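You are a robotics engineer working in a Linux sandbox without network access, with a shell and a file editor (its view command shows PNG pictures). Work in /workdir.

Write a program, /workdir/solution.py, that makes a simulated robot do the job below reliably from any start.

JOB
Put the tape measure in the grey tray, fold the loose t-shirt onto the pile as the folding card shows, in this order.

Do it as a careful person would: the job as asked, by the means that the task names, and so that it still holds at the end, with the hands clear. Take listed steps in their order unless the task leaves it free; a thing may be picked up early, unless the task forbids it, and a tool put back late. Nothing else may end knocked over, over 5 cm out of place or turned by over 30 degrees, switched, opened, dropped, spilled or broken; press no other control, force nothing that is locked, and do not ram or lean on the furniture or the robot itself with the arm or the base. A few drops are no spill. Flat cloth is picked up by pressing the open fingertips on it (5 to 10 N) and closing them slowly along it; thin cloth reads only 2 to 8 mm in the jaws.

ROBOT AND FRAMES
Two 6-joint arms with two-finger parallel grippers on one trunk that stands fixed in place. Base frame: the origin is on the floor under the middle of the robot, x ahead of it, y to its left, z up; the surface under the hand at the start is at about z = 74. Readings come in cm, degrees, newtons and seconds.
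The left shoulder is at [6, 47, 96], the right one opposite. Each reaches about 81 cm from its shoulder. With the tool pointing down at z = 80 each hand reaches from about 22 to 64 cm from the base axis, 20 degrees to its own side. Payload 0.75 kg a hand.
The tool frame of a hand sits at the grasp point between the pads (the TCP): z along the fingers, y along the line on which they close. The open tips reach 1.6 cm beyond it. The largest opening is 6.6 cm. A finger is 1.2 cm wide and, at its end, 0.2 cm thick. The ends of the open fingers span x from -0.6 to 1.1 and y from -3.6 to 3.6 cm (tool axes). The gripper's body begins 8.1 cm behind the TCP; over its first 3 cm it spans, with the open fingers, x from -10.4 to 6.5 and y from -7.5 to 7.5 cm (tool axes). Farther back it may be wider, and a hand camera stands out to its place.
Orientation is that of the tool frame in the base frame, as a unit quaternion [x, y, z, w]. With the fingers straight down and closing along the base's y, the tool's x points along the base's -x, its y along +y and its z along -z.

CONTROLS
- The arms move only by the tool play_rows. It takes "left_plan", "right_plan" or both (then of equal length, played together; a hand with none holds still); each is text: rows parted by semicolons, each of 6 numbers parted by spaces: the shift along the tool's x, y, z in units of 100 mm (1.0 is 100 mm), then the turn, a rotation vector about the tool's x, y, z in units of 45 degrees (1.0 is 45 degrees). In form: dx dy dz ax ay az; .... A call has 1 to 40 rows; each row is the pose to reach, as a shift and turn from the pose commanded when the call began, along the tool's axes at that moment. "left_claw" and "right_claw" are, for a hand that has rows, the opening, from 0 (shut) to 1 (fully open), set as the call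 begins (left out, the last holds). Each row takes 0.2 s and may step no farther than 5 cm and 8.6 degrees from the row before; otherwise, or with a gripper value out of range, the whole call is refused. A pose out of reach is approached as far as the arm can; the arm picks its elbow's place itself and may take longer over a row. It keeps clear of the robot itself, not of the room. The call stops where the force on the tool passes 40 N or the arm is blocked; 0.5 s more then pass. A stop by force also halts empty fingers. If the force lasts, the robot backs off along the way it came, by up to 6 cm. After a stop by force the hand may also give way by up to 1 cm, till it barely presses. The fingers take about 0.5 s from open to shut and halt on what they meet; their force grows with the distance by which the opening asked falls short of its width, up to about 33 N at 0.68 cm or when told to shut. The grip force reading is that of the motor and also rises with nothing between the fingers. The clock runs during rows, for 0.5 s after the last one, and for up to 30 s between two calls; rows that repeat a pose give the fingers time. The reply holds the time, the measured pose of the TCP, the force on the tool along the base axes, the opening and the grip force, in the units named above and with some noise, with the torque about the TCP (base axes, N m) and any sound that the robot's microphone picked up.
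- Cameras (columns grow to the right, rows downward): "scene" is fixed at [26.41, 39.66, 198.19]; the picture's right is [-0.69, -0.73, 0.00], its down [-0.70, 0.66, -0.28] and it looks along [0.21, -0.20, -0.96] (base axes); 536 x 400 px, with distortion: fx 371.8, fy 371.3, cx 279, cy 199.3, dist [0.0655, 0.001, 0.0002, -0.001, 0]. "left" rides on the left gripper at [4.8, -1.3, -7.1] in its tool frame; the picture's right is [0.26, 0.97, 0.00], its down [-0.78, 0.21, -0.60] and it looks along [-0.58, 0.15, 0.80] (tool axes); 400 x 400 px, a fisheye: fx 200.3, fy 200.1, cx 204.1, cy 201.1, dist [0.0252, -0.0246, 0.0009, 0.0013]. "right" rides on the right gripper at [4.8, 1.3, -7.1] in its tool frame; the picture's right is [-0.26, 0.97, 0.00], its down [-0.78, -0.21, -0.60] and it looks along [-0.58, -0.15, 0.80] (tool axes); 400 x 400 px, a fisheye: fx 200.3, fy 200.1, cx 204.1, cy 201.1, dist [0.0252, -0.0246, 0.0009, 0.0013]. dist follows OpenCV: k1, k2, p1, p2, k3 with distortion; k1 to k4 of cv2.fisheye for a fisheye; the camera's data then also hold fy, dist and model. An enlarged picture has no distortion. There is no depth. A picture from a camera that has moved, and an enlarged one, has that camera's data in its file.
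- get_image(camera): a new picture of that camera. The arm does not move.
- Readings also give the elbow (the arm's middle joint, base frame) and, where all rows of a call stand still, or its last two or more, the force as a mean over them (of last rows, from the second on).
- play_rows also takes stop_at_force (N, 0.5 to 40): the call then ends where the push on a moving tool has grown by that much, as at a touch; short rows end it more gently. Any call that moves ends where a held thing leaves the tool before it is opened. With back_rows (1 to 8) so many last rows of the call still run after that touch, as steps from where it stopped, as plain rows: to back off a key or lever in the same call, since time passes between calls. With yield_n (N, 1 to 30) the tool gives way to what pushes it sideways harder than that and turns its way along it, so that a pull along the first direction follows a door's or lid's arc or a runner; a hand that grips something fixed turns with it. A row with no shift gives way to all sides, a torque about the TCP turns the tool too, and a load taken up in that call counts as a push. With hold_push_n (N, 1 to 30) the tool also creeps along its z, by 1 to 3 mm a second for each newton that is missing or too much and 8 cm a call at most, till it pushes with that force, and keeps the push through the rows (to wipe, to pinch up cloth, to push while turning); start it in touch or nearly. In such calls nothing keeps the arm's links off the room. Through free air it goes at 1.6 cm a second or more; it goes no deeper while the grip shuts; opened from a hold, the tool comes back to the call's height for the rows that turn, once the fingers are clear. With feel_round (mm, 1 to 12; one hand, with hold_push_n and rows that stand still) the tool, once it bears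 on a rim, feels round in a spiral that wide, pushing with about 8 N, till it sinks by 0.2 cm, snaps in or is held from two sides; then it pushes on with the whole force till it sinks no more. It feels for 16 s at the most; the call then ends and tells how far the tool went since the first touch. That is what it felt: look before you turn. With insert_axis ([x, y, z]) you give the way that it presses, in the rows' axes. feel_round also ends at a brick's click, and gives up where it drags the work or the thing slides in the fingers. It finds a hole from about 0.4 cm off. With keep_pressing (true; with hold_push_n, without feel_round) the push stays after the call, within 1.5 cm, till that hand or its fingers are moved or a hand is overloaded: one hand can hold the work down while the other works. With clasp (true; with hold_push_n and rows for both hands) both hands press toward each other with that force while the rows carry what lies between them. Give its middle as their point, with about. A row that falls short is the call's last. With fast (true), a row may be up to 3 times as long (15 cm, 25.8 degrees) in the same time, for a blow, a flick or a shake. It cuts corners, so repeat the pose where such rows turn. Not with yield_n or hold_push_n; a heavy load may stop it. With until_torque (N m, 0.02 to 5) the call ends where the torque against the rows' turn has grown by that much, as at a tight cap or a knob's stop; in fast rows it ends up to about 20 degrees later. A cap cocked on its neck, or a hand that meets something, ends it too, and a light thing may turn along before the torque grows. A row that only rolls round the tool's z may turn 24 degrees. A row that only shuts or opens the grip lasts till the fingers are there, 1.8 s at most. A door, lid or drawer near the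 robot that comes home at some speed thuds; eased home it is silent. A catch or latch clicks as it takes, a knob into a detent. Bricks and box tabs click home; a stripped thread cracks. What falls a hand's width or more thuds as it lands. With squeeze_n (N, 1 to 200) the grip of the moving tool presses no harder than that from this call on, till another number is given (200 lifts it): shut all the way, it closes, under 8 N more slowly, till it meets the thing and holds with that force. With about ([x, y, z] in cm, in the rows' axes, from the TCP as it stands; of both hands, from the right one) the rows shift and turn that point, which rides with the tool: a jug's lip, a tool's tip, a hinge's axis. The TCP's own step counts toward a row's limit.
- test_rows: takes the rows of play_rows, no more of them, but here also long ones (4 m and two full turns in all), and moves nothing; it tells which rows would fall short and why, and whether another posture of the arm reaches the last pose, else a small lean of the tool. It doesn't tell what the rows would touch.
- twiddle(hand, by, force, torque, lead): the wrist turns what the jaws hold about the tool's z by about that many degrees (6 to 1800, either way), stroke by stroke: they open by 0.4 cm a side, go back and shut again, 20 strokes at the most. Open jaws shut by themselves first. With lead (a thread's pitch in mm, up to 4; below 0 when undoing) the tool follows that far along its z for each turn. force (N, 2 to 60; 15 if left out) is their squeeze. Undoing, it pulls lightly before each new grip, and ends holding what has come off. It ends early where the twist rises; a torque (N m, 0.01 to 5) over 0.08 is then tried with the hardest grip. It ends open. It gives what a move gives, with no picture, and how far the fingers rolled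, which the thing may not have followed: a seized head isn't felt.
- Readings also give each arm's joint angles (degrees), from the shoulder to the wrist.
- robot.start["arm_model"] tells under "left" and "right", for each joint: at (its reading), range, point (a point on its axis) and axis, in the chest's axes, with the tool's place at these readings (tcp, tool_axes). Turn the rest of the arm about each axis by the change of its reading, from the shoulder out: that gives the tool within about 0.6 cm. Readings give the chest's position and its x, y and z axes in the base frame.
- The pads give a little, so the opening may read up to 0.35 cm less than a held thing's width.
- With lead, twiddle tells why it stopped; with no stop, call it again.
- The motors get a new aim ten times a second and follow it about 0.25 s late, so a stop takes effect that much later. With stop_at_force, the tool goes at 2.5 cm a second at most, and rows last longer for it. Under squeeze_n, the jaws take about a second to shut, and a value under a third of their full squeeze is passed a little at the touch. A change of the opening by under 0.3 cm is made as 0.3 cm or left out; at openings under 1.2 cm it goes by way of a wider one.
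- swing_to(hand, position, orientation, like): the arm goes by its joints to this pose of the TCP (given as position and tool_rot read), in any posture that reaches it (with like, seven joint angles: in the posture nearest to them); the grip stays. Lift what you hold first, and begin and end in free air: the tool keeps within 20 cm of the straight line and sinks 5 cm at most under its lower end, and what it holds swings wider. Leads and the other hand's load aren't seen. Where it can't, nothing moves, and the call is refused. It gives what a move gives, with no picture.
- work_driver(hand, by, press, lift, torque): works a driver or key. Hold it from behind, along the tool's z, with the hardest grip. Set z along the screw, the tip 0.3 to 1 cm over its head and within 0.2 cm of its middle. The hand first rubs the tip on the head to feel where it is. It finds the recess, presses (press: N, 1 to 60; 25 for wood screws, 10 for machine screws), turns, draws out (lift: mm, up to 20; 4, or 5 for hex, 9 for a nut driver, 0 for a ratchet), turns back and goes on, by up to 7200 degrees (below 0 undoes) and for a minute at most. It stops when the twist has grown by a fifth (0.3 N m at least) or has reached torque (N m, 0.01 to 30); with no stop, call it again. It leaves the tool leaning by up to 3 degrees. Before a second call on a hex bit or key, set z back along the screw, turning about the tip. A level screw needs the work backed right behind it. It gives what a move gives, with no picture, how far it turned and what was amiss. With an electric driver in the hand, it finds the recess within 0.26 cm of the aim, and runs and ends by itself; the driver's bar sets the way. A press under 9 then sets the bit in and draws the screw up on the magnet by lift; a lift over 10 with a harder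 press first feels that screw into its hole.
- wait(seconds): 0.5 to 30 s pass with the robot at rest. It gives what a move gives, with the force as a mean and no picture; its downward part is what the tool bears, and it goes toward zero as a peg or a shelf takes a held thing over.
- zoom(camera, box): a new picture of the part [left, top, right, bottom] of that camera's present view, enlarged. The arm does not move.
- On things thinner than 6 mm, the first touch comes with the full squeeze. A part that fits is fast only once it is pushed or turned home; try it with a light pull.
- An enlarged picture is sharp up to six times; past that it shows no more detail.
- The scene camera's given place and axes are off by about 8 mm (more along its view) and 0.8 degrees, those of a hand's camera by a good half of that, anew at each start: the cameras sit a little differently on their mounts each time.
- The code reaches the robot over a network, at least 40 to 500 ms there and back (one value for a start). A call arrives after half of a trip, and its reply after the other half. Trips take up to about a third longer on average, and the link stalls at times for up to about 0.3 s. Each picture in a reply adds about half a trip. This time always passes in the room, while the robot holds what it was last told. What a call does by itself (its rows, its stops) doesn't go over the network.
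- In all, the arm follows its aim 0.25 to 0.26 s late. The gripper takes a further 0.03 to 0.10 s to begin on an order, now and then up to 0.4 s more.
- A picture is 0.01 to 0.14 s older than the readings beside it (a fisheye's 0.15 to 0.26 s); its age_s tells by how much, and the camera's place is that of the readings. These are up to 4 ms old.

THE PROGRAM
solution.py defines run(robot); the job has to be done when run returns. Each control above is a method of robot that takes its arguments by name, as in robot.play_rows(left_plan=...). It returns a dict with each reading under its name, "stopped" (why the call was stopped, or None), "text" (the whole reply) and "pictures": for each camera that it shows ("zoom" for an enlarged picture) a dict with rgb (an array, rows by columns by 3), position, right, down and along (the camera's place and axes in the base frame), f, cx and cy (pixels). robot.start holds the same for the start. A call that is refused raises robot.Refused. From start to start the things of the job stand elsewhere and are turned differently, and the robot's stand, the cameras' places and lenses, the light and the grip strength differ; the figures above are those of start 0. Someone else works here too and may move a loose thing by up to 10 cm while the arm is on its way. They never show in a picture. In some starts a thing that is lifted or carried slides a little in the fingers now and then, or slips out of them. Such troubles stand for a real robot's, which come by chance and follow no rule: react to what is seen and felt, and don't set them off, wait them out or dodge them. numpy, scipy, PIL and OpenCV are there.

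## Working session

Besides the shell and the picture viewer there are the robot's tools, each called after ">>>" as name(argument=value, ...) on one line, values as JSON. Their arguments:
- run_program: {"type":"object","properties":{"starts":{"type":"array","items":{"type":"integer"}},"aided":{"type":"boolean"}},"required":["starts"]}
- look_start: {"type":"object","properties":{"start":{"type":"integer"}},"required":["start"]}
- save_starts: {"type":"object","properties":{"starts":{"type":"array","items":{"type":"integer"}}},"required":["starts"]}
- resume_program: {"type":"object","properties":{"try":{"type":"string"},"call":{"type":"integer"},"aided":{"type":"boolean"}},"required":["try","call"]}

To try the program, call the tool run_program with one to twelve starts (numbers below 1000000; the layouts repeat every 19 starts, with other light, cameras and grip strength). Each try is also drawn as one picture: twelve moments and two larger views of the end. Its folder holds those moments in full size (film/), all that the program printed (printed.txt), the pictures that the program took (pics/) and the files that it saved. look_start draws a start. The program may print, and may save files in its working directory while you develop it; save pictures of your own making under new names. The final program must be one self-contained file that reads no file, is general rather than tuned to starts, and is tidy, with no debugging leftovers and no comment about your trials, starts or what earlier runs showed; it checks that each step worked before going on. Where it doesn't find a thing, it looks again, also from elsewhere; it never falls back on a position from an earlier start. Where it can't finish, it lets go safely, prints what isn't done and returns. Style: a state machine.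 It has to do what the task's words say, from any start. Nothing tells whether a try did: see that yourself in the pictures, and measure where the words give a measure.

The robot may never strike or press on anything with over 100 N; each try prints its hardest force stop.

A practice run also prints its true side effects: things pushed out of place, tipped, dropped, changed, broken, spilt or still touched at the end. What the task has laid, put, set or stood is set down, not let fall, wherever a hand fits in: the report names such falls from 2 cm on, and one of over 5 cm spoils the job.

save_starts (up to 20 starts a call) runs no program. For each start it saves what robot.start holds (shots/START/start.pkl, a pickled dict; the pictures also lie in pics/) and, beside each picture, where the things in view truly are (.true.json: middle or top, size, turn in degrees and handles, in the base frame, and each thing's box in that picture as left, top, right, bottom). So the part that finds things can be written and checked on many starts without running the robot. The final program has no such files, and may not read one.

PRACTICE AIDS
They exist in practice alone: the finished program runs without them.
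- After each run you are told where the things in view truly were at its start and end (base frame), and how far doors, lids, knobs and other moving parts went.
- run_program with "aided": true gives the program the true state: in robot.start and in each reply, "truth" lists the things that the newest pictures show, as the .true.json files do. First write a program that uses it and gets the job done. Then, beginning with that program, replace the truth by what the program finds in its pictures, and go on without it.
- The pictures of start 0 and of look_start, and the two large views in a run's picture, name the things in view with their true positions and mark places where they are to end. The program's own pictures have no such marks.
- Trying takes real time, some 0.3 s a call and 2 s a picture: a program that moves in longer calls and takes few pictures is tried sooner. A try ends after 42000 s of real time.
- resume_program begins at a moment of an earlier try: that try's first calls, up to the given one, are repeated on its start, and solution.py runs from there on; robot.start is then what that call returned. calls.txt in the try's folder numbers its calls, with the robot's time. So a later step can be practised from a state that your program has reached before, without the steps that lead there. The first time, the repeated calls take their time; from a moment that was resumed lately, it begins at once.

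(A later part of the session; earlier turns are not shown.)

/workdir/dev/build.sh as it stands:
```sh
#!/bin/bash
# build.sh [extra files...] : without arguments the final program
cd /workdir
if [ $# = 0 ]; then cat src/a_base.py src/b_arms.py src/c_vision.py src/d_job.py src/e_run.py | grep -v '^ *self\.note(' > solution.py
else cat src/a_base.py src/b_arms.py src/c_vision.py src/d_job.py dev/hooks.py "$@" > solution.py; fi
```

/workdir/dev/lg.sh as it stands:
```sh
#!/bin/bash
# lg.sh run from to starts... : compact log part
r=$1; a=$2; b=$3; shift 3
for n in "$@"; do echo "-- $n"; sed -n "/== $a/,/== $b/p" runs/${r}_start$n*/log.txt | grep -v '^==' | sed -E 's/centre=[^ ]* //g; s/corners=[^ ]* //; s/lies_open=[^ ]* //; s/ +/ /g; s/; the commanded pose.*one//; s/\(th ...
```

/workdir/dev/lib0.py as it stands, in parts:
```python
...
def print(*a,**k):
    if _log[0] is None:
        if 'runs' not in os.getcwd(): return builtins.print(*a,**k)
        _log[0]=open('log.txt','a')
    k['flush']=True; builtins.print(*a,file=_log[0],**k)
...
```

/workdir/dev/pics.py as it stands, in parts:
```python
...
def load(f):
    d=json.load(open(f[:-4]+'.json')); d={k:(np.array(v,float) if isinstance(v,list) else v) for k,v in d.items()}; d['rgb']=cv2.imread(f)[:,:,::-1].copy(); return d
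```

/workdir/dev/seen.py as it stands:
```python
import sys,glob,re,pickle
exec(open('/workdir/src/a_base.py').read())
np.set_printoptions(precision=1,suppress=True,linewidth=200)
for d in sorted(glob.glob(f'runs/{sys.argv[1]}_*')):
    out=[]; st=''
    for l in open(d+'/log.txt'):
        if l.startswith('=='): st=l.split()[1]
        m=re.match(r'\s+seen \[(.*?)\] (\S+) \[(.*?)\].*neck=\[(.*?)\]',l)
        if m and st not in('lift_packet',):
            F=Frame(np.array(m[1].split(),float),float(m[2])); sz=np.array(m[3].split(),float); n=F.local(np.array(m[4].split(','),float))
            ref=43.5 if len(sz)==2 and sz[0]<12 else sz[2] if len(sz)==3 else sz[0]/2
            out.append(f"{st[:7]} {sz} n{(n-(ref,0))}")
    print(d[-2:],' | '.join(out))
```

```bash
cd /workdir && for s in 31 32 33 34 35 36 37 38 39 40 41 42; do echo "-- $s"; grep -E "shoulders|beyond|GIVE|  ! |== (spread|fold_near|fold_hem|lift|swing|shift)" runs/021_start$s/log.txt | cut -c1-140 | tr '\n' ';' | sed 's/real=[0-9]*//g; s/  */ /g'; echo; done; python3 dev/seen.py 021; python3 dev/final.py 021
```

```text
-- 31
== spread_face_down #37 t=48.7 ;== fold_near_side #51 t=81.8 ;== swing_strip #62 t=107.9 ;== fold_hem #70 t=124.3 ;== shift_packet #83 t=155.6 ;== lift_packet #101 t=185.1 ; GIVE UP the right hand cannot reach [ 52. 14. 101.];
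-- 32
== spread_face_down #37 t=52.4 ;== fold_near_side #51 t=88.0 ;== swing_strip #62 t=113.8 ;== fold_hem #70 t=130.7 ;== shift_packet #83 t=154.8 ;== lift_packet #101 t=185.2 ; shoulders [ 8.3 10.5]; shoulders [10.1 8.4]; shoulders [10.4 9.1]; beyond [0.5 0.6];
-- 33
== spread_face_down #37 t=49.0 ;== fold_near_side #51 t=81.7 ;== swing_strip #62 t=102.4 ;== fold_hem #70 t=117.9 ;== shift_packet #83 t=144.0 ;== lift_packet #101 t=172.7 ; shoulders [9.9 8. ]; shoulders [11.1 9.9]; beyond [1.4 1.6];
-- 34
== spread_face_down #37 t=49.6 ; ! #44 play_rows stopped in row 1 (right hand): the force on the tool passed its limit at 40 N (the readings are from after the stop); the ;== fold_near_side #52 t=79.2 ;== swing_strip #63 t=100.2 ;== fold_hem #71 t=116.1 ;== shift_packet #84 t=142.7 ;== lift_packet #102 t=170.7 ; shoulders [8.3 7.8]; beyond [ 0.9 -0.4];
-- 35
 ! #32 play_rows stopped in row 4 (right hand): the force on the tool changed by as much as was asked; the commanded pose now lies on the r;== spread_face_down #37 t=56.1 ;== fold_near_side #51 t=87.9 ;== swing_strip #62 t=109.4 ;== fold_hem #70 t=126.3 ;== shift_packet #83 t=154.8 ;== lift_packet #101 t=187.9 ; shoulders [ 8.3 10.1]; shoulders [10.2 8.4]; shoulders [10.2 9.7]; beyond [0.5 0.9];
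-- 36
== spread_face_down #37 t=46.9 ;== fold_near_side #51 t=80.0 ;== swing_strip #62 t=101.4 ;== fold_hem #70 t=117.2 ;== shift_packet #83 t=143.3 ;== lift_packet #101 t=172.2 ; shoulders [10.2 9.2]; beyond [1. 0.8];
-- 37
== spread_face_down #37 t=47.8 ;== fold_near_side #51 t=80.3 ;== swing_strip #62 t=101.8 ;== fold_hem #70 t=117.5 ;== shift_packet #83 t=139.7 ;== lift_packet #101 t=169.6 ; shoulders [10.5 8.1]; shoulders [ 9.9 10.5]; beyond [1.3 1.6];
-- 38
== spread_face_down #37 t=55.8 ;== fold_near_side #51 t=87.6 ;== swing_strip #62 t=109.9 ;== fold_hem #70 t=127.2 ; ! #75 play_rows stopped in row 4 (left hand): the force on the tool passed its limit at 40 N (the readings are from after the stop); the c;== fold_hem #80 t=141.9 ;== shift_packet #93 t=170.6 ; ! #107 play_rows stopped in row 5 (left hand): the force on the tool passed its limit at 40 N (the readings are from after the stop); the ;== lift_packet #112 t=204.9 ; shoulders [8.8 9.2]; beyond [1.6 0.3];
-- 39
== spread_face_down #37 t=55.2 ;== fold_near_side #51 t=90.4 ;== swing_strip #62 t=112.5 ;== fold_hem #70 t=129.5 ;== shift_packet #83 t=155.2 ; ! #97 play_rows stopped in row 5 (left hand): the force on the tool passed its limit at 40 N (the readings are from after the stop); the c;== lift_packet #102 t=188.8 ; shoulders [9.3 7.9]; beyond [ 0.7 -0.3];
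-- 40
== spread_face_down #37 t=59.3 ;== fold_near_side #51 t=95.9 ;== swing_strip #62 t=118.6 ;== fold_hem #70 t=136.4 ;== shift_packet #83 t=162.2 ;== lift_packet #101 t=195.8 ; shoulders [9.6 8.3]; beyond [1.5 0.2];
-- 41
== spread_face_down #37 t=59.8 ;== fold_near_side #51 t=96.5 ;== swing_strip #62 t=120.3 ;== fold_hem #70 t=138.2 ;== shift_packet #83 t=164.5 ;== lift_packet #101 t=199.2 ; shoulders [9.4 8.3]; beyond [1.6 0.1];
-- 42
== spread_face_down #37 t=46.2 ;== fold_near_side #51 t=76.2 ;== swing_strip #62 t=96.7 ;== fold_hem #70 t=114.2 ;== shift_packet #83 t=137.1 ;== lift_packet #101 t=165.0 ; shoulders [9.4 8.7]; beyond [ 1. -0.1];
31 spread_ [7.7 9.1] n[-1.1 -0.1] | fold_ne [14.7 17.  41.9] n[-0.4 -0.2] | swing_s [14.6 15.8 41.9] n[0.8 1.6] | fold_he [19.9 17. ] n[1.2 1.9] | shift_p [19.8 16.3] n[1.3 1.4]
32 spread_ [6.5 9.8] n[-0.2  0.1] | fold_ne [13.9 17.3 41.7] n[0.5 0.5] | swing_s [13.5 16.9 41.7] n[0.6 0.8] | fold_he [20.  17.4] n[0.8 0.9] | shift_p [19.4 17.4] n[1.3 1. ]
33 spread_ [5.9 9.5] n[-0.9 -0.6] | fold_ne [13.  18.4 41.7] n[-0.3 -0.1] | swing_s [13.1 18.2 41.5] n[-0.4  0.5] | fold_he [20.4 17.4] n[-0.5  0.3] | shift_p [20.4 17.6] n[-0.4  0.3]
34 spread_ [6.5 9. ] n[-1.   0.1] | fold_ne [13.1 15.2 42.1] n[-0.3  0.8] | swing_s [13.4 14.7 42.1] n[-0.1  1.8] | fold_he [20.5 16.7] n[0.1 2.7] | shift_p [20.3 16.4] n[-0.2  2.8]
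35 spread_ [6.8 8.7] n[-0.9 -0. ] | fold_ne [14.1 16.9 42.3] n[-0.2 -0. ] | swing_s [14.3 17.3 41.6] n[0.4 0.9] | fold_he [19.6 18.2] n[0.7 1.9] | shift_p [19.6 18.1] n[1.  1.8]
36 spread_ [6.1 9. ] n[0.4 0.6] | fold_ne [13.5 17.2 42.2] n[1.1 0.5] | swing_s [13.7 16.9 42.2] n[ 0.1 -0.1] | fold_he [20.5 18. ] n[ 0.2 -0. ] | shift_p [20.7 17.8] n[ 0.  -0.2]
37 spread_ [ 6.7 10.3] n[-1.3 -0.5] | fold_ne [13.7 16.9 42. ] n[0.4 0.9] | swing_s [13.7 16.5 41.6] n[0.8 0.4] | fold_he [20.3 17. ] n[0.5 0.5] | shift_p [20.5 16.9] n[0.3 0.5]
38 spread_ [6.7 8.7] n[0.6 1.7] | fold_ne [13.1 17.  42.2] n[0.5 1.5] | swing_s [13.2 17.3 41.4] n[1.4 0.2] | fold_he [13.1 17.5 41.2] n[1.6 0.1] | fold_he [20.4 17.7] n[1.1 0.4] | shift_p [20.7 17.6] n[0.6 0.5]
39 spread_ [6.7 8.5] n[-0.1  0.5] | fold_ne [13.7 15.9 42.5] n[0.6 0.9] | swing_s [13.5 16.3 42.5] n[-0.5  0.5] | fold_he [20.2 16.4] n[-0.1  0.2] | shift_p [20.1 16.6] n[-0.1  0.2]
40 spread_ [5.9 9.5] n[-0.8 -0.8] | fold_ne [14.5 16.8 42.6] n[-0.1  0.5] | swing_s [14.3 17.  41.9] n[-0.6  0.9] | fold_he [20.5 17. ] n[-0.8  0.8] | shift_p [20.5 17.3] n[-0.7  0.7]
41 spread_ [6.1 9.4] n[-0.6 -0.3] | fold_ne [13.7 16.6 42. ] n[0.3 0.6] | swing_s [13.5 16.3 41.8] n[0.2 0.6] | fold_he [20.3 17. ] n[0.2 1. ] | shift_p [20.6 16.8] n[-0.  1.]
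42 spread_ [6.3 9.6] n[-0.4  0.2] | fold_ne [11.6 18.2 41.1] n[0.8 0.2] | swing_s [12.5 18.3 40.9] n[0.4 0.6] | fold_he [20.3 17.8] n[ 0.2 -0.5] | shift_p [20.  17.7] n[ 0.4 -0.5]
```

View /tmp/m.png

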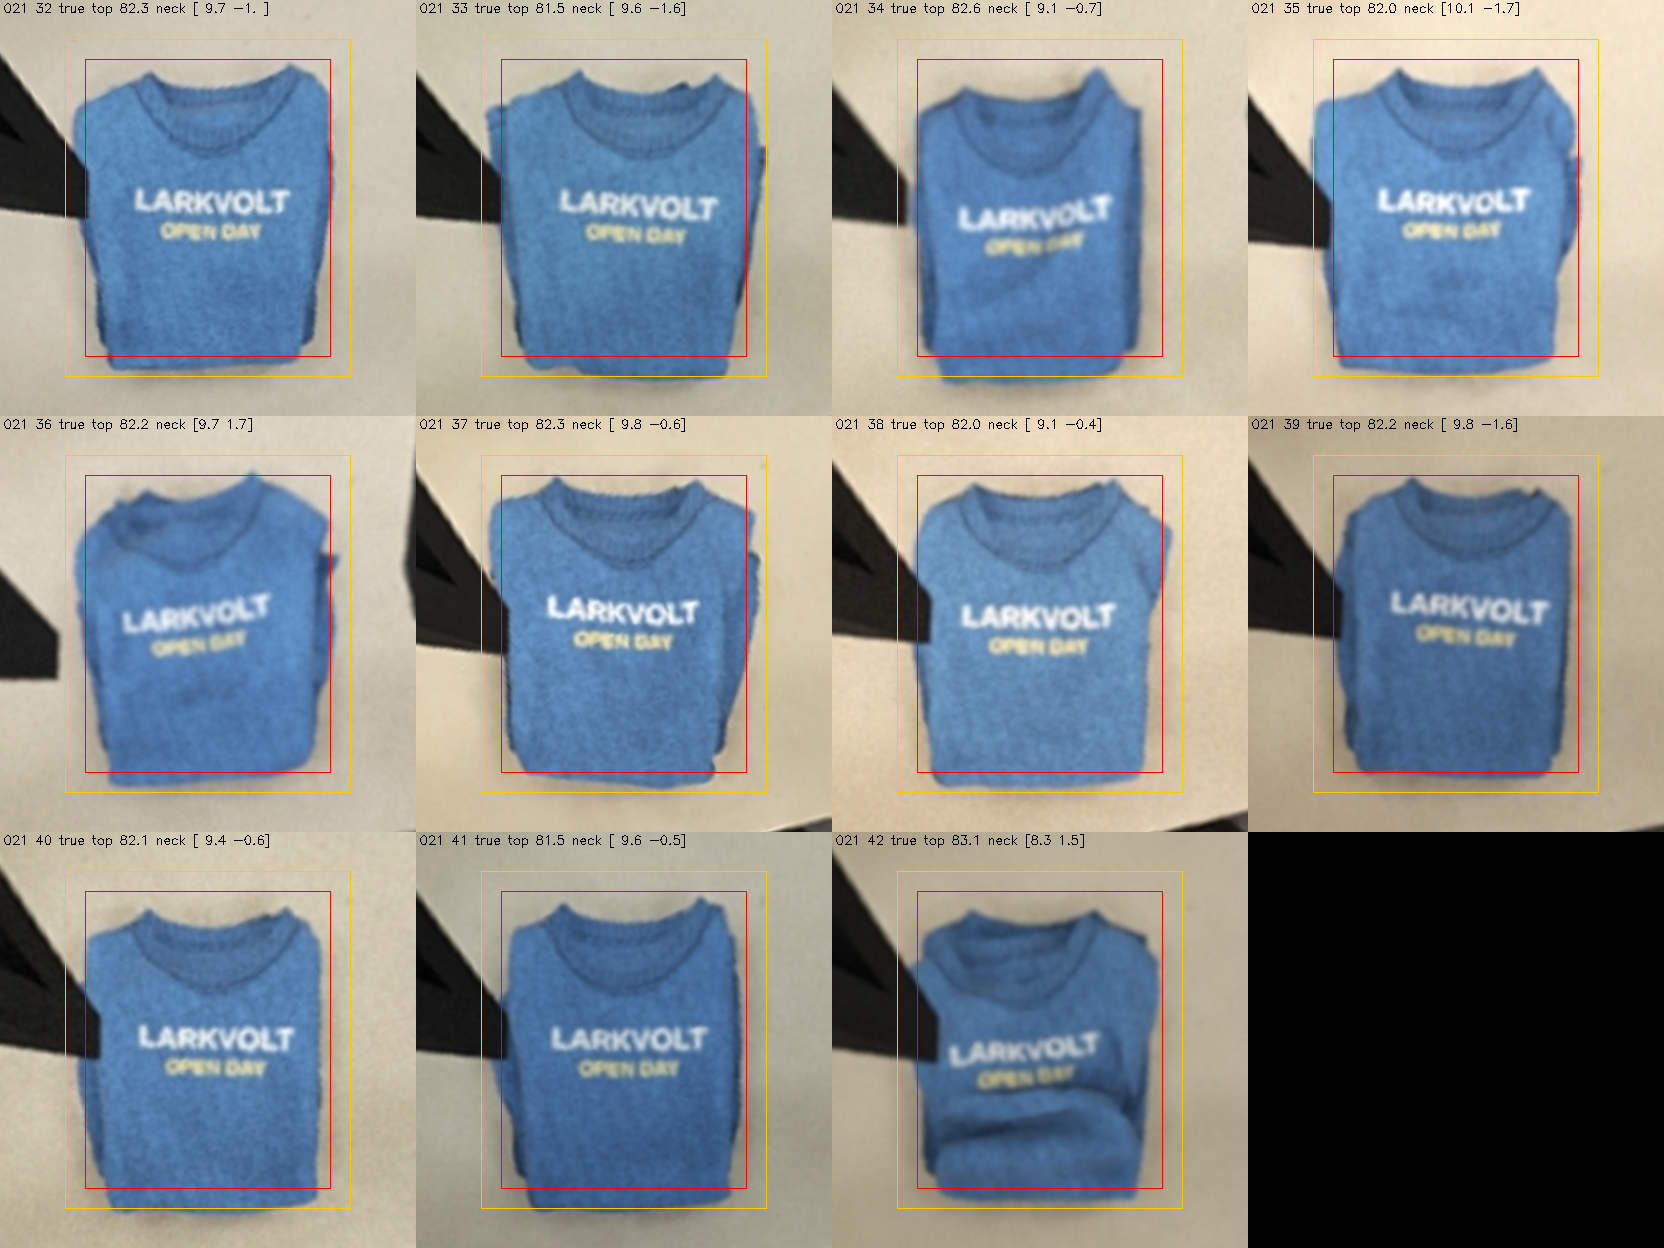

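```bash
cd /workdir && C=6 python3 dev/top.py 021 fold_near_side 28 74 -22 36 75.2 5.5; for s in 31 32 33 34 35 36 37 38 39 40 41 42; do echo -n "$s: "; grep -E "seen" runs/021_start$s/log.txt | grep -o "top_z=[0-9.]*" | tr '\n' ' '; echo; done; W=190 dev/lg.sh 021 fetch_pile xxx 31
```

```text
31: top_z=76.2 top_z=77.8 top_z=77.7 top_z=79.1 top_z=79.0 top_z=79.0 
32: top_z=76.2 top_z=79.1 top_z=78.5 top_z=78.7 top_z=78.6 top_z=78.6 
33: top_z=76.1 top_z=77.7 top_z=77.6 top_z=78.2 top_z=78.1 top_z=78.1 
34: top_z=76.5 top_z=78.9 top_z=78.6 top_z=79.4 top_z=79.4 top_z=79.4 
35: top_z=76.3 top_z=77.8 top_z=77.5 top_z=79.3 top_z=79.3 top_z=79.3 
36: top_z=76.1 top_z=78.6 top_z=78.3 top_z=79.4 top_z=79.2 top_z=79.2 
37: top_z=76.8 top_z=78.0 top_z=77.7 top_z=79.2 top_z=79.1 top_z=79.1 
38: top_z=76.5 top_z=78.1 top_z=77.2 top_z=77.2 top_z=79.3 top_z=79.4 top_z=79.4 
39: top_z=76.2 top_z=78.1 top_z=77.8 top_z=78.4 top_z=78.5 top_z=78.5 
40: top_z=76.3 top_z=76.7 top_z=76.5 top_z=78.2 top_z=78.1 top_z=78.1 
41: top_z=76.2 top_z=78.7 top_z=78.5 top_z=78.2 top_z=78.2 top_z=78.2 
42: top_z=76.1 top_z=77.7 top_z=77.6 top_z=78.2 top_z=78.3 top_z=78.3 
-- 31
 pile [42. 50.5 74. ] -15.4 [22.1 20.9] | yaw=-105.0 yaw=-107.0 | 
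 #98 slid | l [42.9 20.2 77.7] F[-5 8 10] w6.53 | r [ 49.3 -62.5 95.1] F[ 7 -2 0] w6.54
 pile [40.6 20.5 74. ] -7.8 [22.7 19.7] | | 
 seen [32.7 -4.4 74. ] 179.0 [20. 16.3] | top_z=79.0 neck=[21.6,-5.4,74.2]
 #106 pressed | l [42.5 -0. 75. ] F[ 0 3 12] w4.88 | r [42. -9.1 75.1] F[-3 -3 11] w4.96
 #107 closed | l [42.2 -0.5 75.1] F[-1 2 10] w0.56 | r [42. -8.8 75.2] F[-4 -1 10] w0.88
 #107 pinched -10.0 4.6 | l [42.2 -0.5 75.1] F[-1 2 10] w0.56 | r [42. -8.8 75.2] F[-4 -1 10] w0.88
 GIVE UP the right hand cannot reach [ 52. 14. 101.]
end {'shirt': 'the t-shirt does not lie neatly folded on the pile', 'pile': 'the pile is not back in its place'} 206.9 3342
```

View /tmp/m.png

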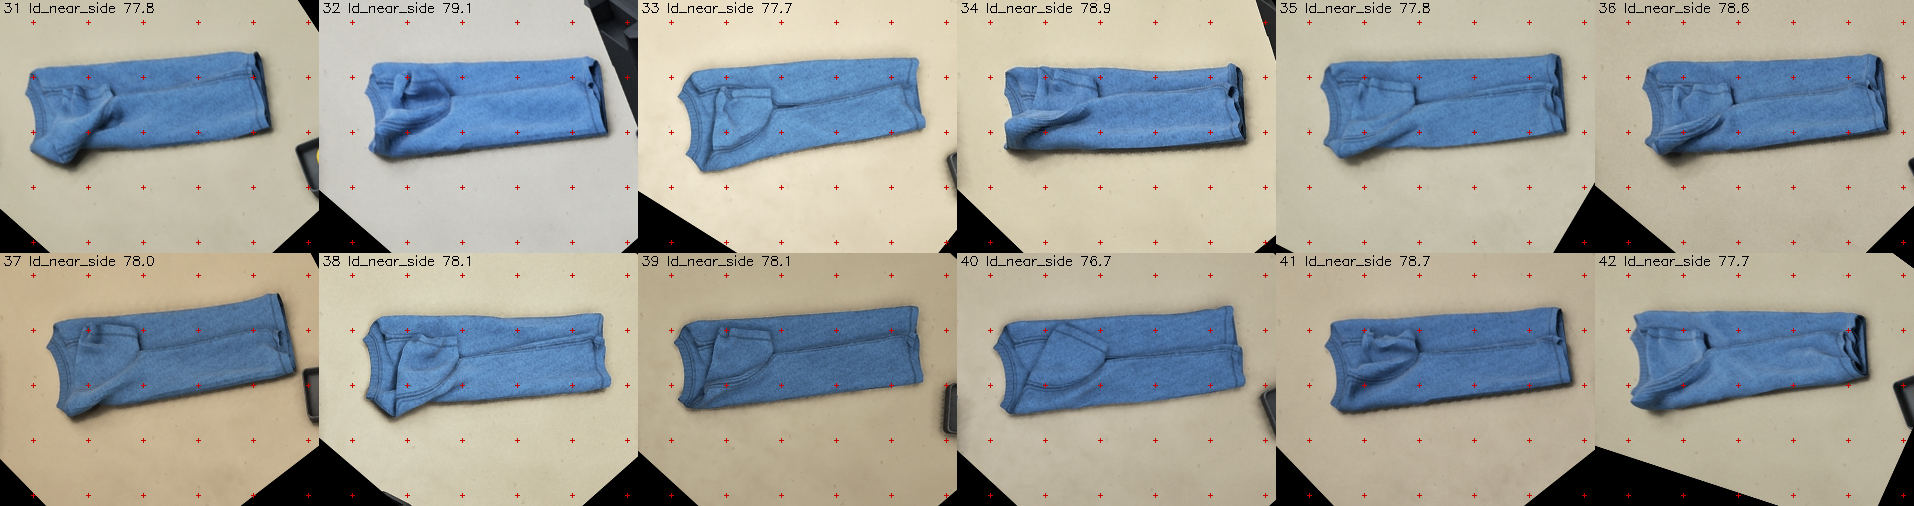

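```bash
cd /workdir && C=4 python3 dev/top.py 021 fold_near_side 36 68 4 36 75.2 13; for s in 31 32 33 34 35 36 37 38 39 40 41 42; do echo -n "$s: "; sed -n '/== fold_near/,/== swing/p' runs/021_start$s/log.txt | grep -E "pinched|folded" | sed 's/| r .*//' | tr '\n' ' '; echo; done
```

```text
31:   #56 pinched {l:[34.8 22.9] r:[ 2.2 15.5]} | l [33.1 20.4 74.3] F[-1  1 10] w0.27    #58 folded | l [55.5 24.  76.9] F[-11   2   3] w0.24  
32:   #56 pinched {l:[34.5 23.1] r:[ 1.6 15.2]} | l [33.7 16.2 74.4] F[ 1 -1 10] w0.29    #58 folded | l [57.1 18.8 76.9] F[-13   3   3] w0.29  
33:   #56 pinched {l:[35.4 23.2] r:[ 0.7 15.2]} | l [33.  18.  74.4] F[-1  0  9] w0.29    #58 folded | l [55.1 20.2 76.9] F[-10   1   3] w0.26  
34:   #57 pinched {l:[35.1 23.2] r:[ 1.5 15.3]} | l [33.9 18.1 74.5] F[-2  3 10] w0.27    #59 folded | l [56.8 21.2 76.7] F[-13   1   2] w0.27  
35:   #56 pinched {l:[34.7 23.2] r:[ 1.9 15.4]} | l [33.6 19.  74.4] F[-1  1  8] w0.24    #58 folded | l [56.8 20.7 76.8] F[-12   2   3] w0.24  
36:   #56 pinched {l:[34.8 23.1] r:[ 1.9 15.5]} | l [34.2 17.2 74.2] F[0 0 9] w0.24    #58 folded | l [55.2 20.4 76.4] F[-11   2   3] w0.24  
37:   #56 pinched {l:[35.5 22.8] r:[ 0.7 15. ]} | l [33.1 19.3 74.7] F[-1  1 11] w0.23    #58 folded | l [57.6 22.5 76.3] F[-15   2   3] w0.21  
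38:   #56 pinched {l:[35.1 23.4] r:[ 1.8 15.6]} | l [33.  18.2 74.7] F[0 0 8] w0.22    #58 folded | l [55.8 19.6 76.2] F[-13   4   2] w0.22  
39:   #56 pinched {l:[35.5 22.9] r:[ 0.9 15. ]} | l [33.8 20.1 74.3] F[ 1 -1 11] w0.22    #58 folded | l [55.4 23.5 76.1] F[-14   1   4] w0.22  
40:   #56 pinched {l:[35.5 23.2] r:[ 0.9 15.2]} | l [33.1 18.9 74.7] F[-1  0 11] w0.24    #58 folded | l [55.7 22.8 76.4] F[-14   1   3] w0.22  
41:   #56 pinched {l:[35.1 23.2] r:[ 1.3 15.3]} | l [33.3 16.7 74.3] F[ 2 -2 10] w0.26    #58 folded | l [56.5 17.8 76.6] F[-14   4   3] w0.21  
42:   #56 pinched {l:[34.6 23.3] r:[ 1.4 15.2]} | l [33.1 19.3 74.3] F[-2  2 12] w0.24    #58 folded | l [57.6 24.1 76.3] F[-13   1   3] w0.24  
```

View /tmp/m.png

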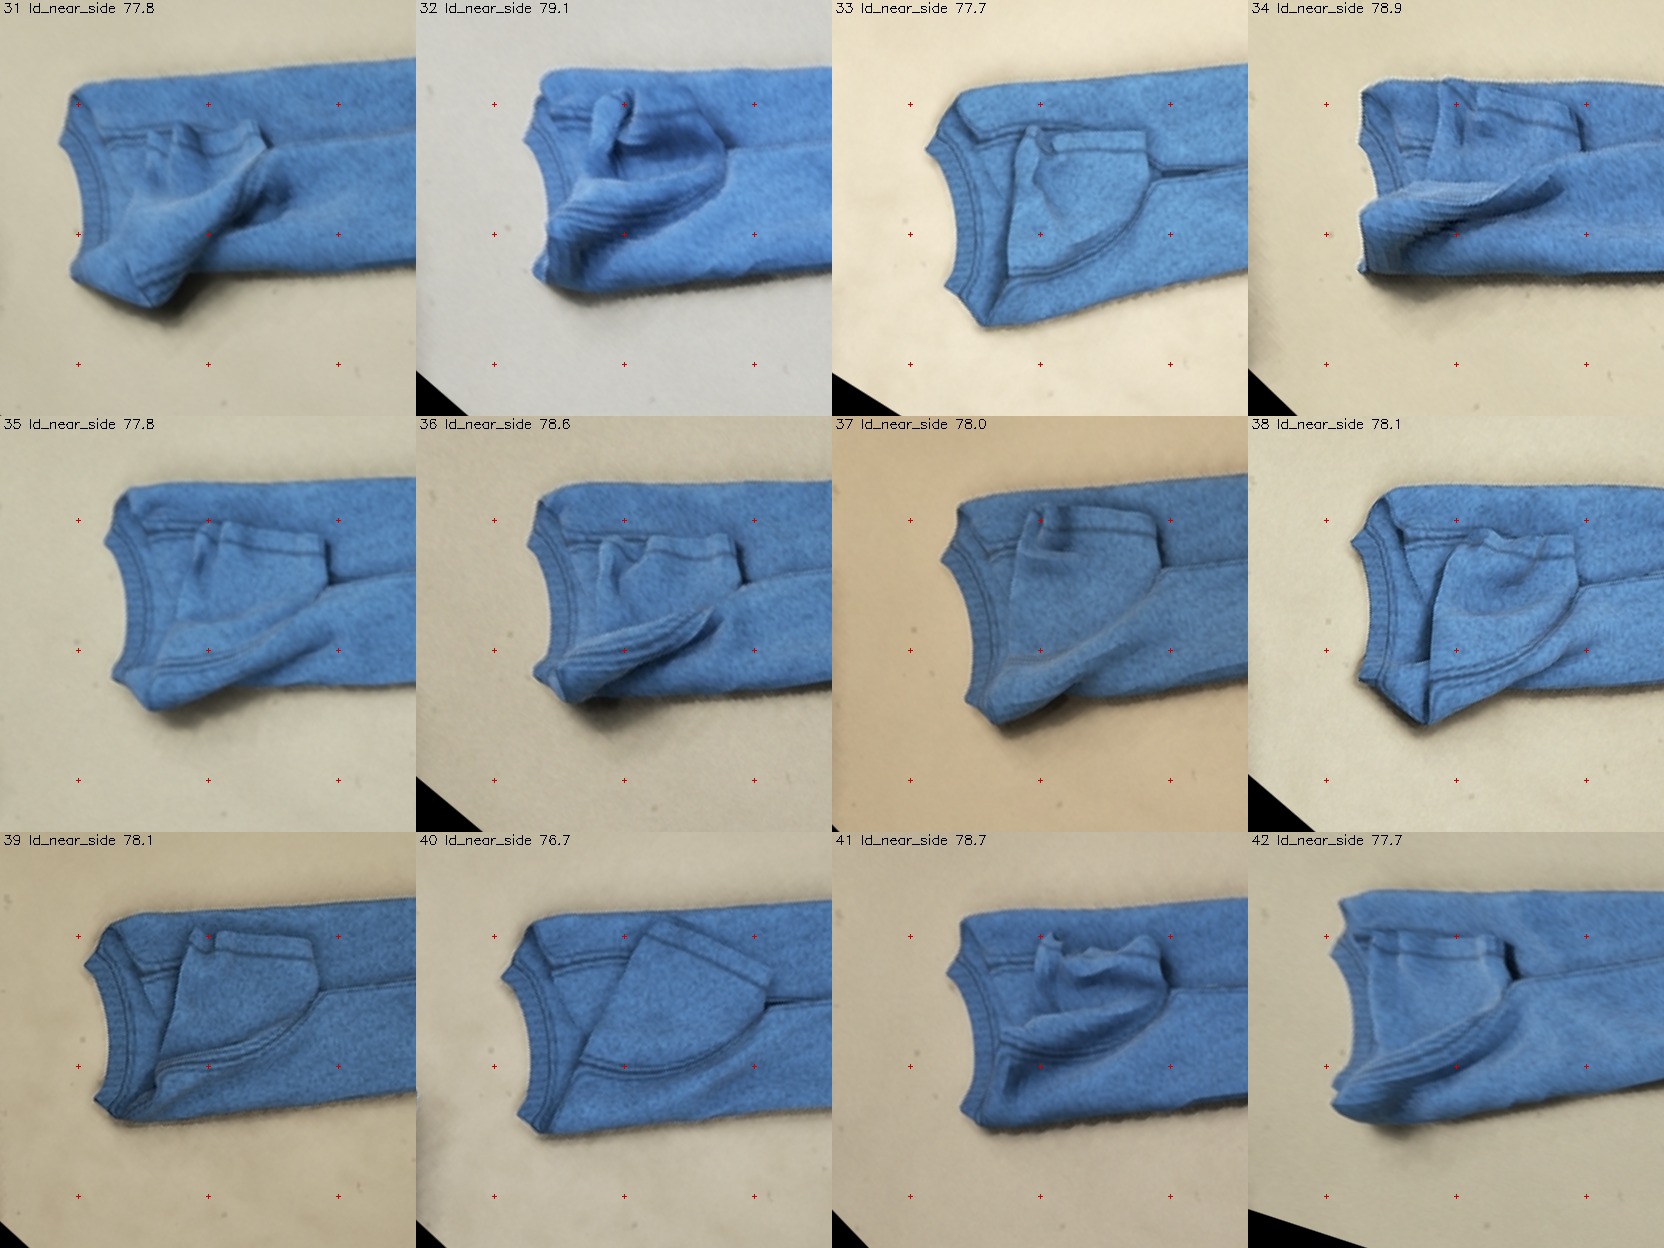

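```bash
cd /workdir && ls runs/021_start42/ | tr '\n' ' '; W=200 dev/lg.sh 021 fetch_pile xxx 42 36 40; python3 - <<'E'
import pickle,cv2,glob,numpy as np
rows=[]
for s in (42,36,40):
    fs=sorted(glob.glob(f'runs/021_start{s}/h*_lay_packet_*.pkl'))[:2]
    ims=[pickle.load(open(f,'rb'))['pic']['rgb'][:,:,::-1] for f in fs]
    zs=sorted(glob.glob(f'runs/021_start{s}/v*_lift_packet.png'))+sorted(glob.glob(f'runs/021_start{s}/v*_fold_hem.png'))
    ims+= [cv2.resize(cv2.imread(z),(480,400)) for z in zs[:2]]
    rows.append(np.hstack(ims))
cv2.imwrite('/tmp/m.png',np.vstack(rows))
E
```

```text
calls.txt film film.png h11_lay_packet_left.pkl h12_lay_packet_right.pkl log.txt pics printed.txt s000_calibrate.pkl s018_take_tape.pkl s028_put_tape.pkl s034_take_tape.pkl s037_spread_face_down.pkl s049_inspect_shirt.pkl s051_fold_near_side.pkl s060_inspect_shirt.pkl s062_swing_strip.pkl s068_inspect_shirt.pkl s070_fold_hem.pkl s081_inspect_shirt.pkl s083_shift_packet.pkl s089_inspect_shirt.pkl s091_fetch_pile.pkl s099_fetch_pile.pkl s101_lift_packet.pkl s109_lay_packet.pkl s115_check_stack.pkl s119_return_pile.pkl solution.py v01_calibrate.pkl v01_calibrate.png v02_spread_face_down.pkl v02_spread_face_down.png v03_spread_face_down.pkl v03_spread_face_down.png v04_fold_near_side.pkl v04_fold_near_side.png v05_swing_strip.pkl v05_swing_strip.png v06_fold_hem.pkl v06_fold_hem.png v07_shift_packet.pkl v07_shift_packet.png v08_fetch_pile.pkl v08_fetch_pile.png v09_fetch_pile.pkl v09_fetch_pile.png v10_lift_packet.pkl v10_lift_packet.png v99_stacked.pkl -- 42
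 pile [38. 49.2 74. ] 10.1 [22.4 22.2] | yaw=-76.0 yaw=-79.0 | 
 #98 slid | l [43. 19.2 77.7] F[-5 7 11] w6.53 | r [ 41.8 -72.7 95.8] F[-4 3 -1] w6.56
 pile [42.4 19.3 74. ] -13.7 [21.2 21.7] | yaw=-101.0 yaw=-104.0 | 
 seen [32.8 -5.4 74. ] 179.4 [19.9 17.7] | top_z=78.3 neck=[22.4,-4.7,74.2]
 #107 pressed | l [40.3 -0.6 75.8] F[ 0 1 10] w4.95 | r [ 39.8 -10.2 75.5] F[-1 0 11] w4.91
 #108 closed | l [40.2 -0.7 75.5] F[ 1 0 10] w0.78 | r [ 39.9 -10.3 75.3] F[-1 -1 10] w0.75
 #108 pinched -7.5 5.2 | l [40.2 -0.7 75.5] F[ 1 0 10] w0.78 | r [ 39.9 -10.3 75.3] F[-1 -1 10] w0.75
 #111 laid | l [35.7 26.2 80.5] F[ 1 -1 5] w0.61 | r [33.6 16.1 80.2] F[ -4 -11 4] w0.61
 shoulders [9.4 8.7]
 beyond [ 1. -0.1]
end {'pile': 'the pile is not back in its place'} 197.4 2857
-- 36
 pile [36.9 48.5 74. ] 2.8 [22.6 20. ] | yaw=-85.0 yaw=-88.0 | 
 #98 slid | l [42.9 18. 77.5] F[-3 6 6] w6.54 | r [ 49.2 -62.6 95.3] F[ 0 -1 -2] w6.57
 pile [42.3 18.4 74. ] -13.6 [22.3 19.7] | | 
 seen [32.8 -6.6 74. ] 180.4 [20.6 17.8] | top_z=79.2 neck=[22.4,-6.4,74.2]
 #106 pressed | l [42.8 -1.6 75. ] F[-10 12 12] w4.89 | r [ 42.6 -12. 75.4] F[-4 -3 11] w4.92
 #107 closed | l [42.8 -2.1 75.2] F[-3 3 9] w0.69 | r [ 42.5 -11.6 75.5] F[-1 -1 10] w0.42
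 #107 pinched -10.5 5.1 | l [42.8 -2.1 75.2] F[-3 3 9] w0.69 | r [ 42.5 -11.6 75.5] F[-1 -1 10] w0.42
 #110 laid | l [35.3 25.3 80.4] F[ 1 -2 3] w0.66 | r [33.3 15.2 80.5] F[ -3 -11 5] w0.39
 shoulders [10.2 9.2]
 beyond [1. 0.8]
end {'pile': 'the pile is not back in its place'} 202.0 3120
-- 40
 pile [38.3 46. 74. ] -4.1 [21.5 18.1] | yaw=-93.0 yaw=-96.0 | 
 #98 slid | l [43. 18.4 78. ] F[-4 7 8] w6.56 | r [ 26.7 -22.2 96.7] F[ 1 4 -1] w6.6
 pile [41.6 18.7 74. ] -14.6 [21.6 18.4] | | 
 seen [33.3 -6.3 74. ] 178.2 [20.5 17.3] | top_z=78.1 neck=[23.7,-6.7,74.2]
 #106 pressed | l [43.6 -2. 75.5] F[ 1 2 11] w4.91 | r [ 42.9 -10.9 75.4] F[-6 -5 11] w4.88
 #107 closed | l [43.1 -2.5 75.5] F[ 3 -3 10] w0.68 | r [ 43. -10.6 75.4] F[-3 -2 9] w0.73
 #107 pinched -10.2 4.6 | l [43.1 -2.5 75.5] F[ 3 -3 10] w0.68 | r [ 43. -10.6 75.4] F[-3 -2 9] w0.73
 #110 laid | l [34.9 25.1 80.6] F[ 2 -2 5] w0.59 | r [32.7 16.1 80.6] F[0 1 4] w0.68
 shoulders [9.6 8.3]
 beyond [1.5 0.2]
end {'pile': 'the pile is not back in its place'} 225.6 3315
```

View /tmp/m.png

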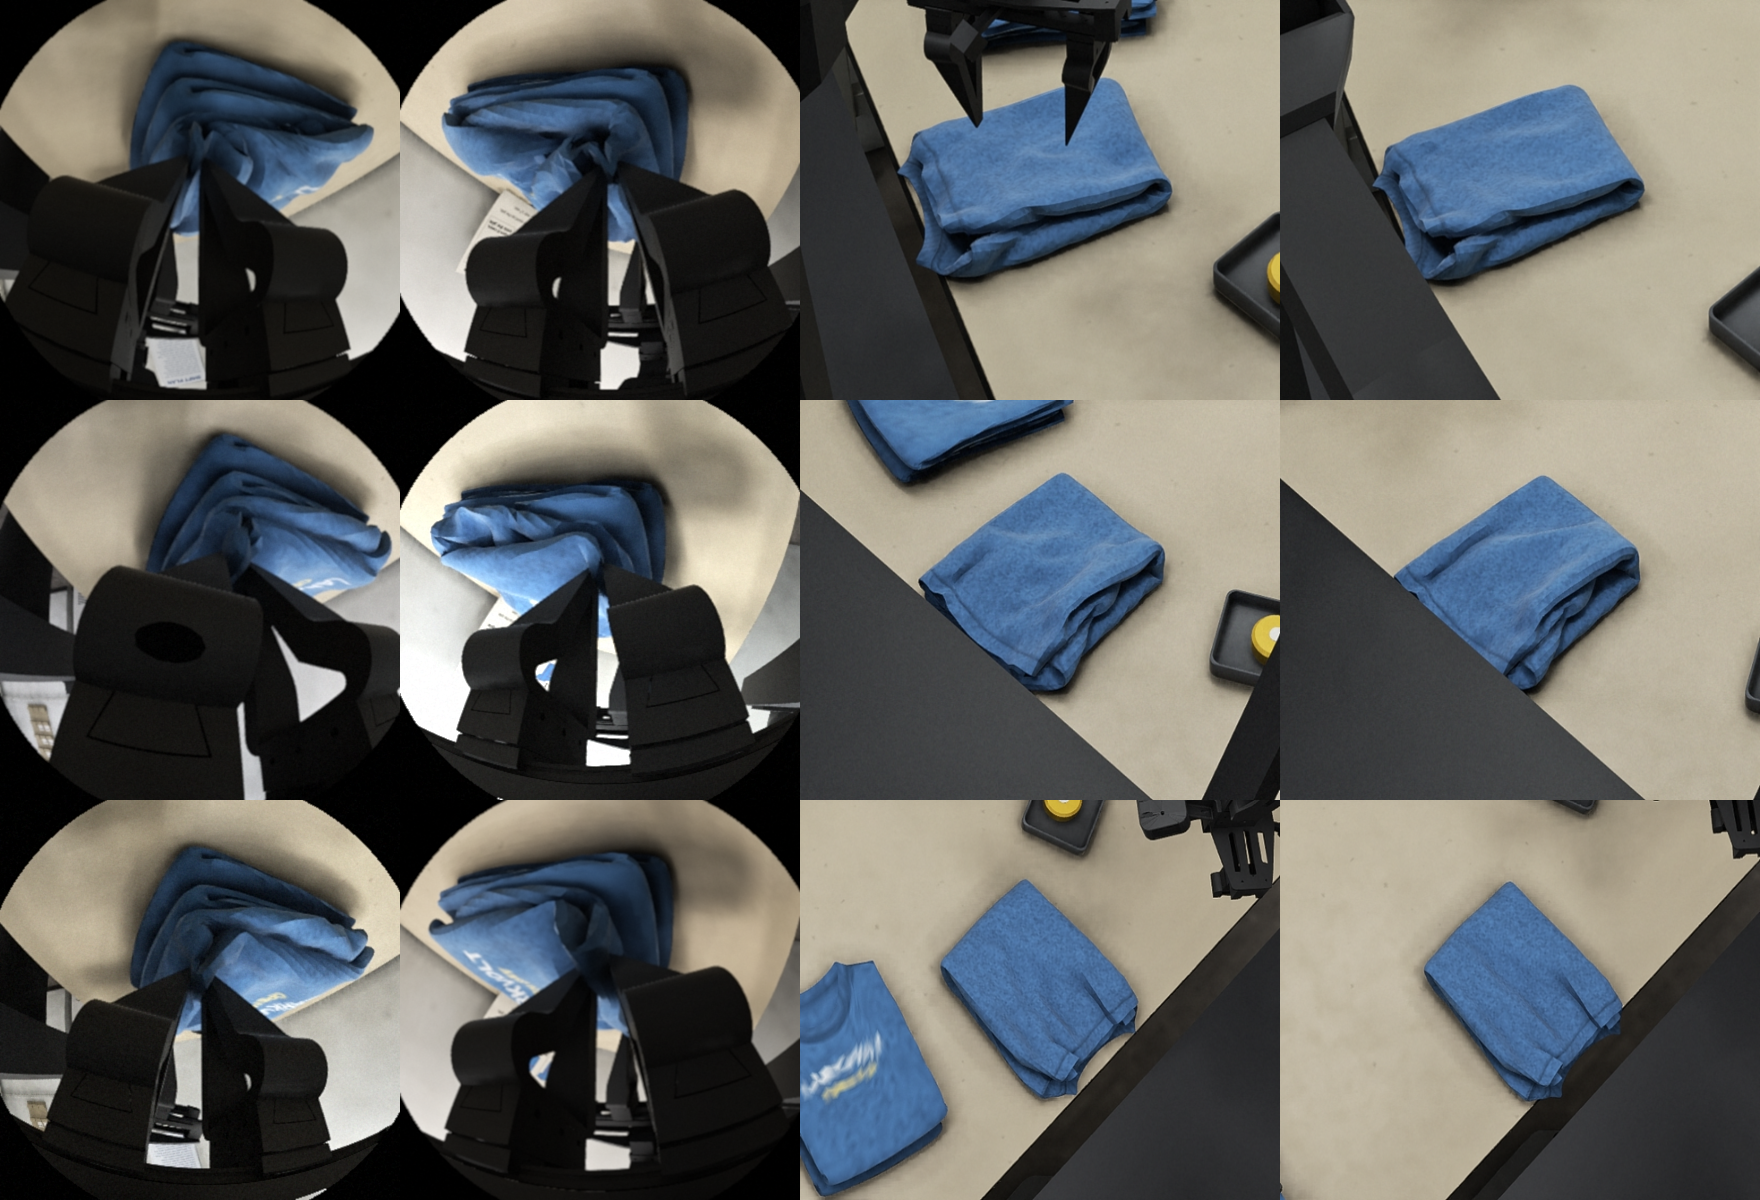

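```bash
cd /workdir && python3 - <<'E'
import pickle,numpy as np
np.set_printoptions(precision=1,suppress=True,linewidth=200)
for f in ('v07_shift_packet','v08_fetch_pile','v09_fetch_pile','v10_lift_packet'):
    d=pickle.load(open(f'runs/021_start42/{f}.pkl','rb')); print(f,d['pic']['position'],d['tips'])
E
sed -n '99,103p' runs/021_start42/calls.txt | cut -c1-200; cat dev/smoke.sh dev/smoke.py | head -120
```

```text
v07_shift_packet [  1.6 -97.1 159.8] {'left': array([26.8, 22.6, 96.4]), 'right': array([ 26.3, -21.9,  96.7])}
v08_fetch_pile [  1.6 -97.1 159.8] {'left': array([33. , 46.8, 96. ]), 'right': array([ 41.7, -72.7,  95.8])}
v09_fetch_pile [  1.6 -97.1 159.8] {'left': array([26.7, 22.2, 96.3]), 'right': array([ 13.2, -73.2,  95.4])}
v10_lift_packet [  1.6 -97.1 159.8] {'left': array([26.7, 22.3, 96.3]), 'right': array([ 26.2, -22.8,  95.2])}
99 163.4 s play_rows
100 165.0 s play_rows
101 165.1 s zoom
102 168.7 s play_rows
103 168.7 s zoom
#!/bin/bash
# smoke.sh variant : dry run, then leave the variant built
cd /workdir; dev/build.sh $1 dev/smoke.py; python3 dev/fake.py ${2:-31} 2>&1 | tail -${3:-8}; grep -A14 Traceback /tmp/fake/runs_start${2:-31}/log.txt | tail -8; tail -2 /tmp/fake/runs_start${2:-31}/log.txt | cut -c1-200; dev/build.sh $1
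class S(J):
    def holding(self, *a): return True
    def see_shirt(self, guess):
        self.eye.step_aside(area(25, 68, -18, 32))
        P = np.array(guess.shape(*guess.sizes)); pts = np.vstack([np.linspace(a, b, 30) for a, b in zip(P, np.roll(P, -1, 0))])
        self.shirt = Cloth(guess, guess.shape, guess.sizes, guess.level, pts)
    def check_stack(self):
        global find_block; find_block = lambda *a, **k: (0, self.pile.polygon(packet(21, 19))); return Job.check_stack(self)
    def lay_packet(self):
        global find_shoulder; find_shoulder = lambda p, f, side: 9 + side * 2.5 * (-1) ** START * (self.tries['lay_packet'] == 1); return Job.lay_packet(self)
    def see_pile(self, level, leave_out=()): self.eye.step_aside(around(self.pile.origin, 19)); log('  pile', self.pile.origin, self.pile.heading); return vec(21, 19)
    def calibrate(self):
        self.eye.calibrate = lambda *a: 0
        for h in HANDS: self.arms.joint_error[h] = vec(1, .3, -.3, 3, -1.5, -4) * .3; self.arms.offset[h] = vec(.5, -.5, .2)
        Job.calibrate(self); return self.take_tape
    def things(self):
        import json, glob
        return {t['name']: t for n in (0, 5, START % 19) for f in sorted(glob.glob(f'/workdir/shots/{n}/pics/*.true.json')) for t in json.load(open(f))['things']}
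    def see_tape_and_tray(self):
        T = self.things(); self.arms.travel({"right": (vec(*self.SURVEYS[0][0]), pointing(0))}, opening=OPEN)
        self.tape = at(T['tape measure']['centre'] if self.tries['take_tape'] == 1 else self.tray.origin, TABLE); p = T['grey tray']; self.tray = Frame(p['centre'], p['yaw'])
        global find_tape; find_tape = lambda p: self.tape
    def has_tape(self): return True
    def see_spread_shirt(self):
        T = self.things(); self.eye.step_aside(area(22, 74, -18, 62))
        self.shirt = Cloth(Frame(vec(26.04, 6.65), 6), whole_shirt, (), .6); p = T['folded blue t-shirt']; self.pile = Frame(p['centre'], p['yaw'] + 90)
    def clearance(self, hand, tcp, tool, opening):
        """least gaps of a box model of the gripper's body"""
        r = max(5.4, opening / 2 + 4.2)
        P = np.array([(x, y, z) for x in (-2, 2) for y in (-r, 0, r) for z in (-8.1, -11)] + [(x, y, z) for x in (-10.4, 6.5) for y in (-2.3, 2.3) for z in (-8.1, -12)])
        P = tcp + tool.apply(P); out = {'table': P[:, 2].min() - TABLE}
        def box(frame, size, top):
            d = np.c_[abs(frame.local(P)) - np.array(size) / 2, P[:, 2] - top]; return np.linalg.norm(np.clip(d, 0, None), axis=1).min() if (d.max(1) > 0).all() else d.max(1).min()
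        out['platform'] = box(Frame(vec(0, 0), 0), (35, 200), 84.5)
        if self.tray: out['tray'] = box(self.tray, TRAY_SIZE, 76.2)
        if self.pile and self.name not in ('fetch_pile', 'return_pile'): out['pile'] = box(self.pile, (23.5, 19), 78.2)
        return out
def make(robot):
    job = S(robot); robot.job = job; return job
```

```bash
cd /workdir && ls runs/021_start40/film | tr '\n' ' '; python3 - <<'E'
import cv2,glob,numpy as np
im=cv2.imread('runs/021_start40/film.png'); print(im.shape)
for f in sorted(glob.glob('runs/021_start40/film/*'))[-3:]: print(f, cv2.imread(f).shape if f.endswith(('png','jpg')) else '')
E
```

```text
00_0s.png 01_19s.png 02_35s.png 03_54s.png 04_78s.png 05_89s.png 06_108s.png 07_122s.png 08_148s.png 09_175s.png 10_196s.png 11_226s.png (1000, 1280, 3)
runs/021_start40/film/09_175s.png (400, 640, 3)
runs/021_start40/film/10_196s.png (400, 640, 3)
runs/021_start40/film/11_226s.png (400, 640, 3)
```

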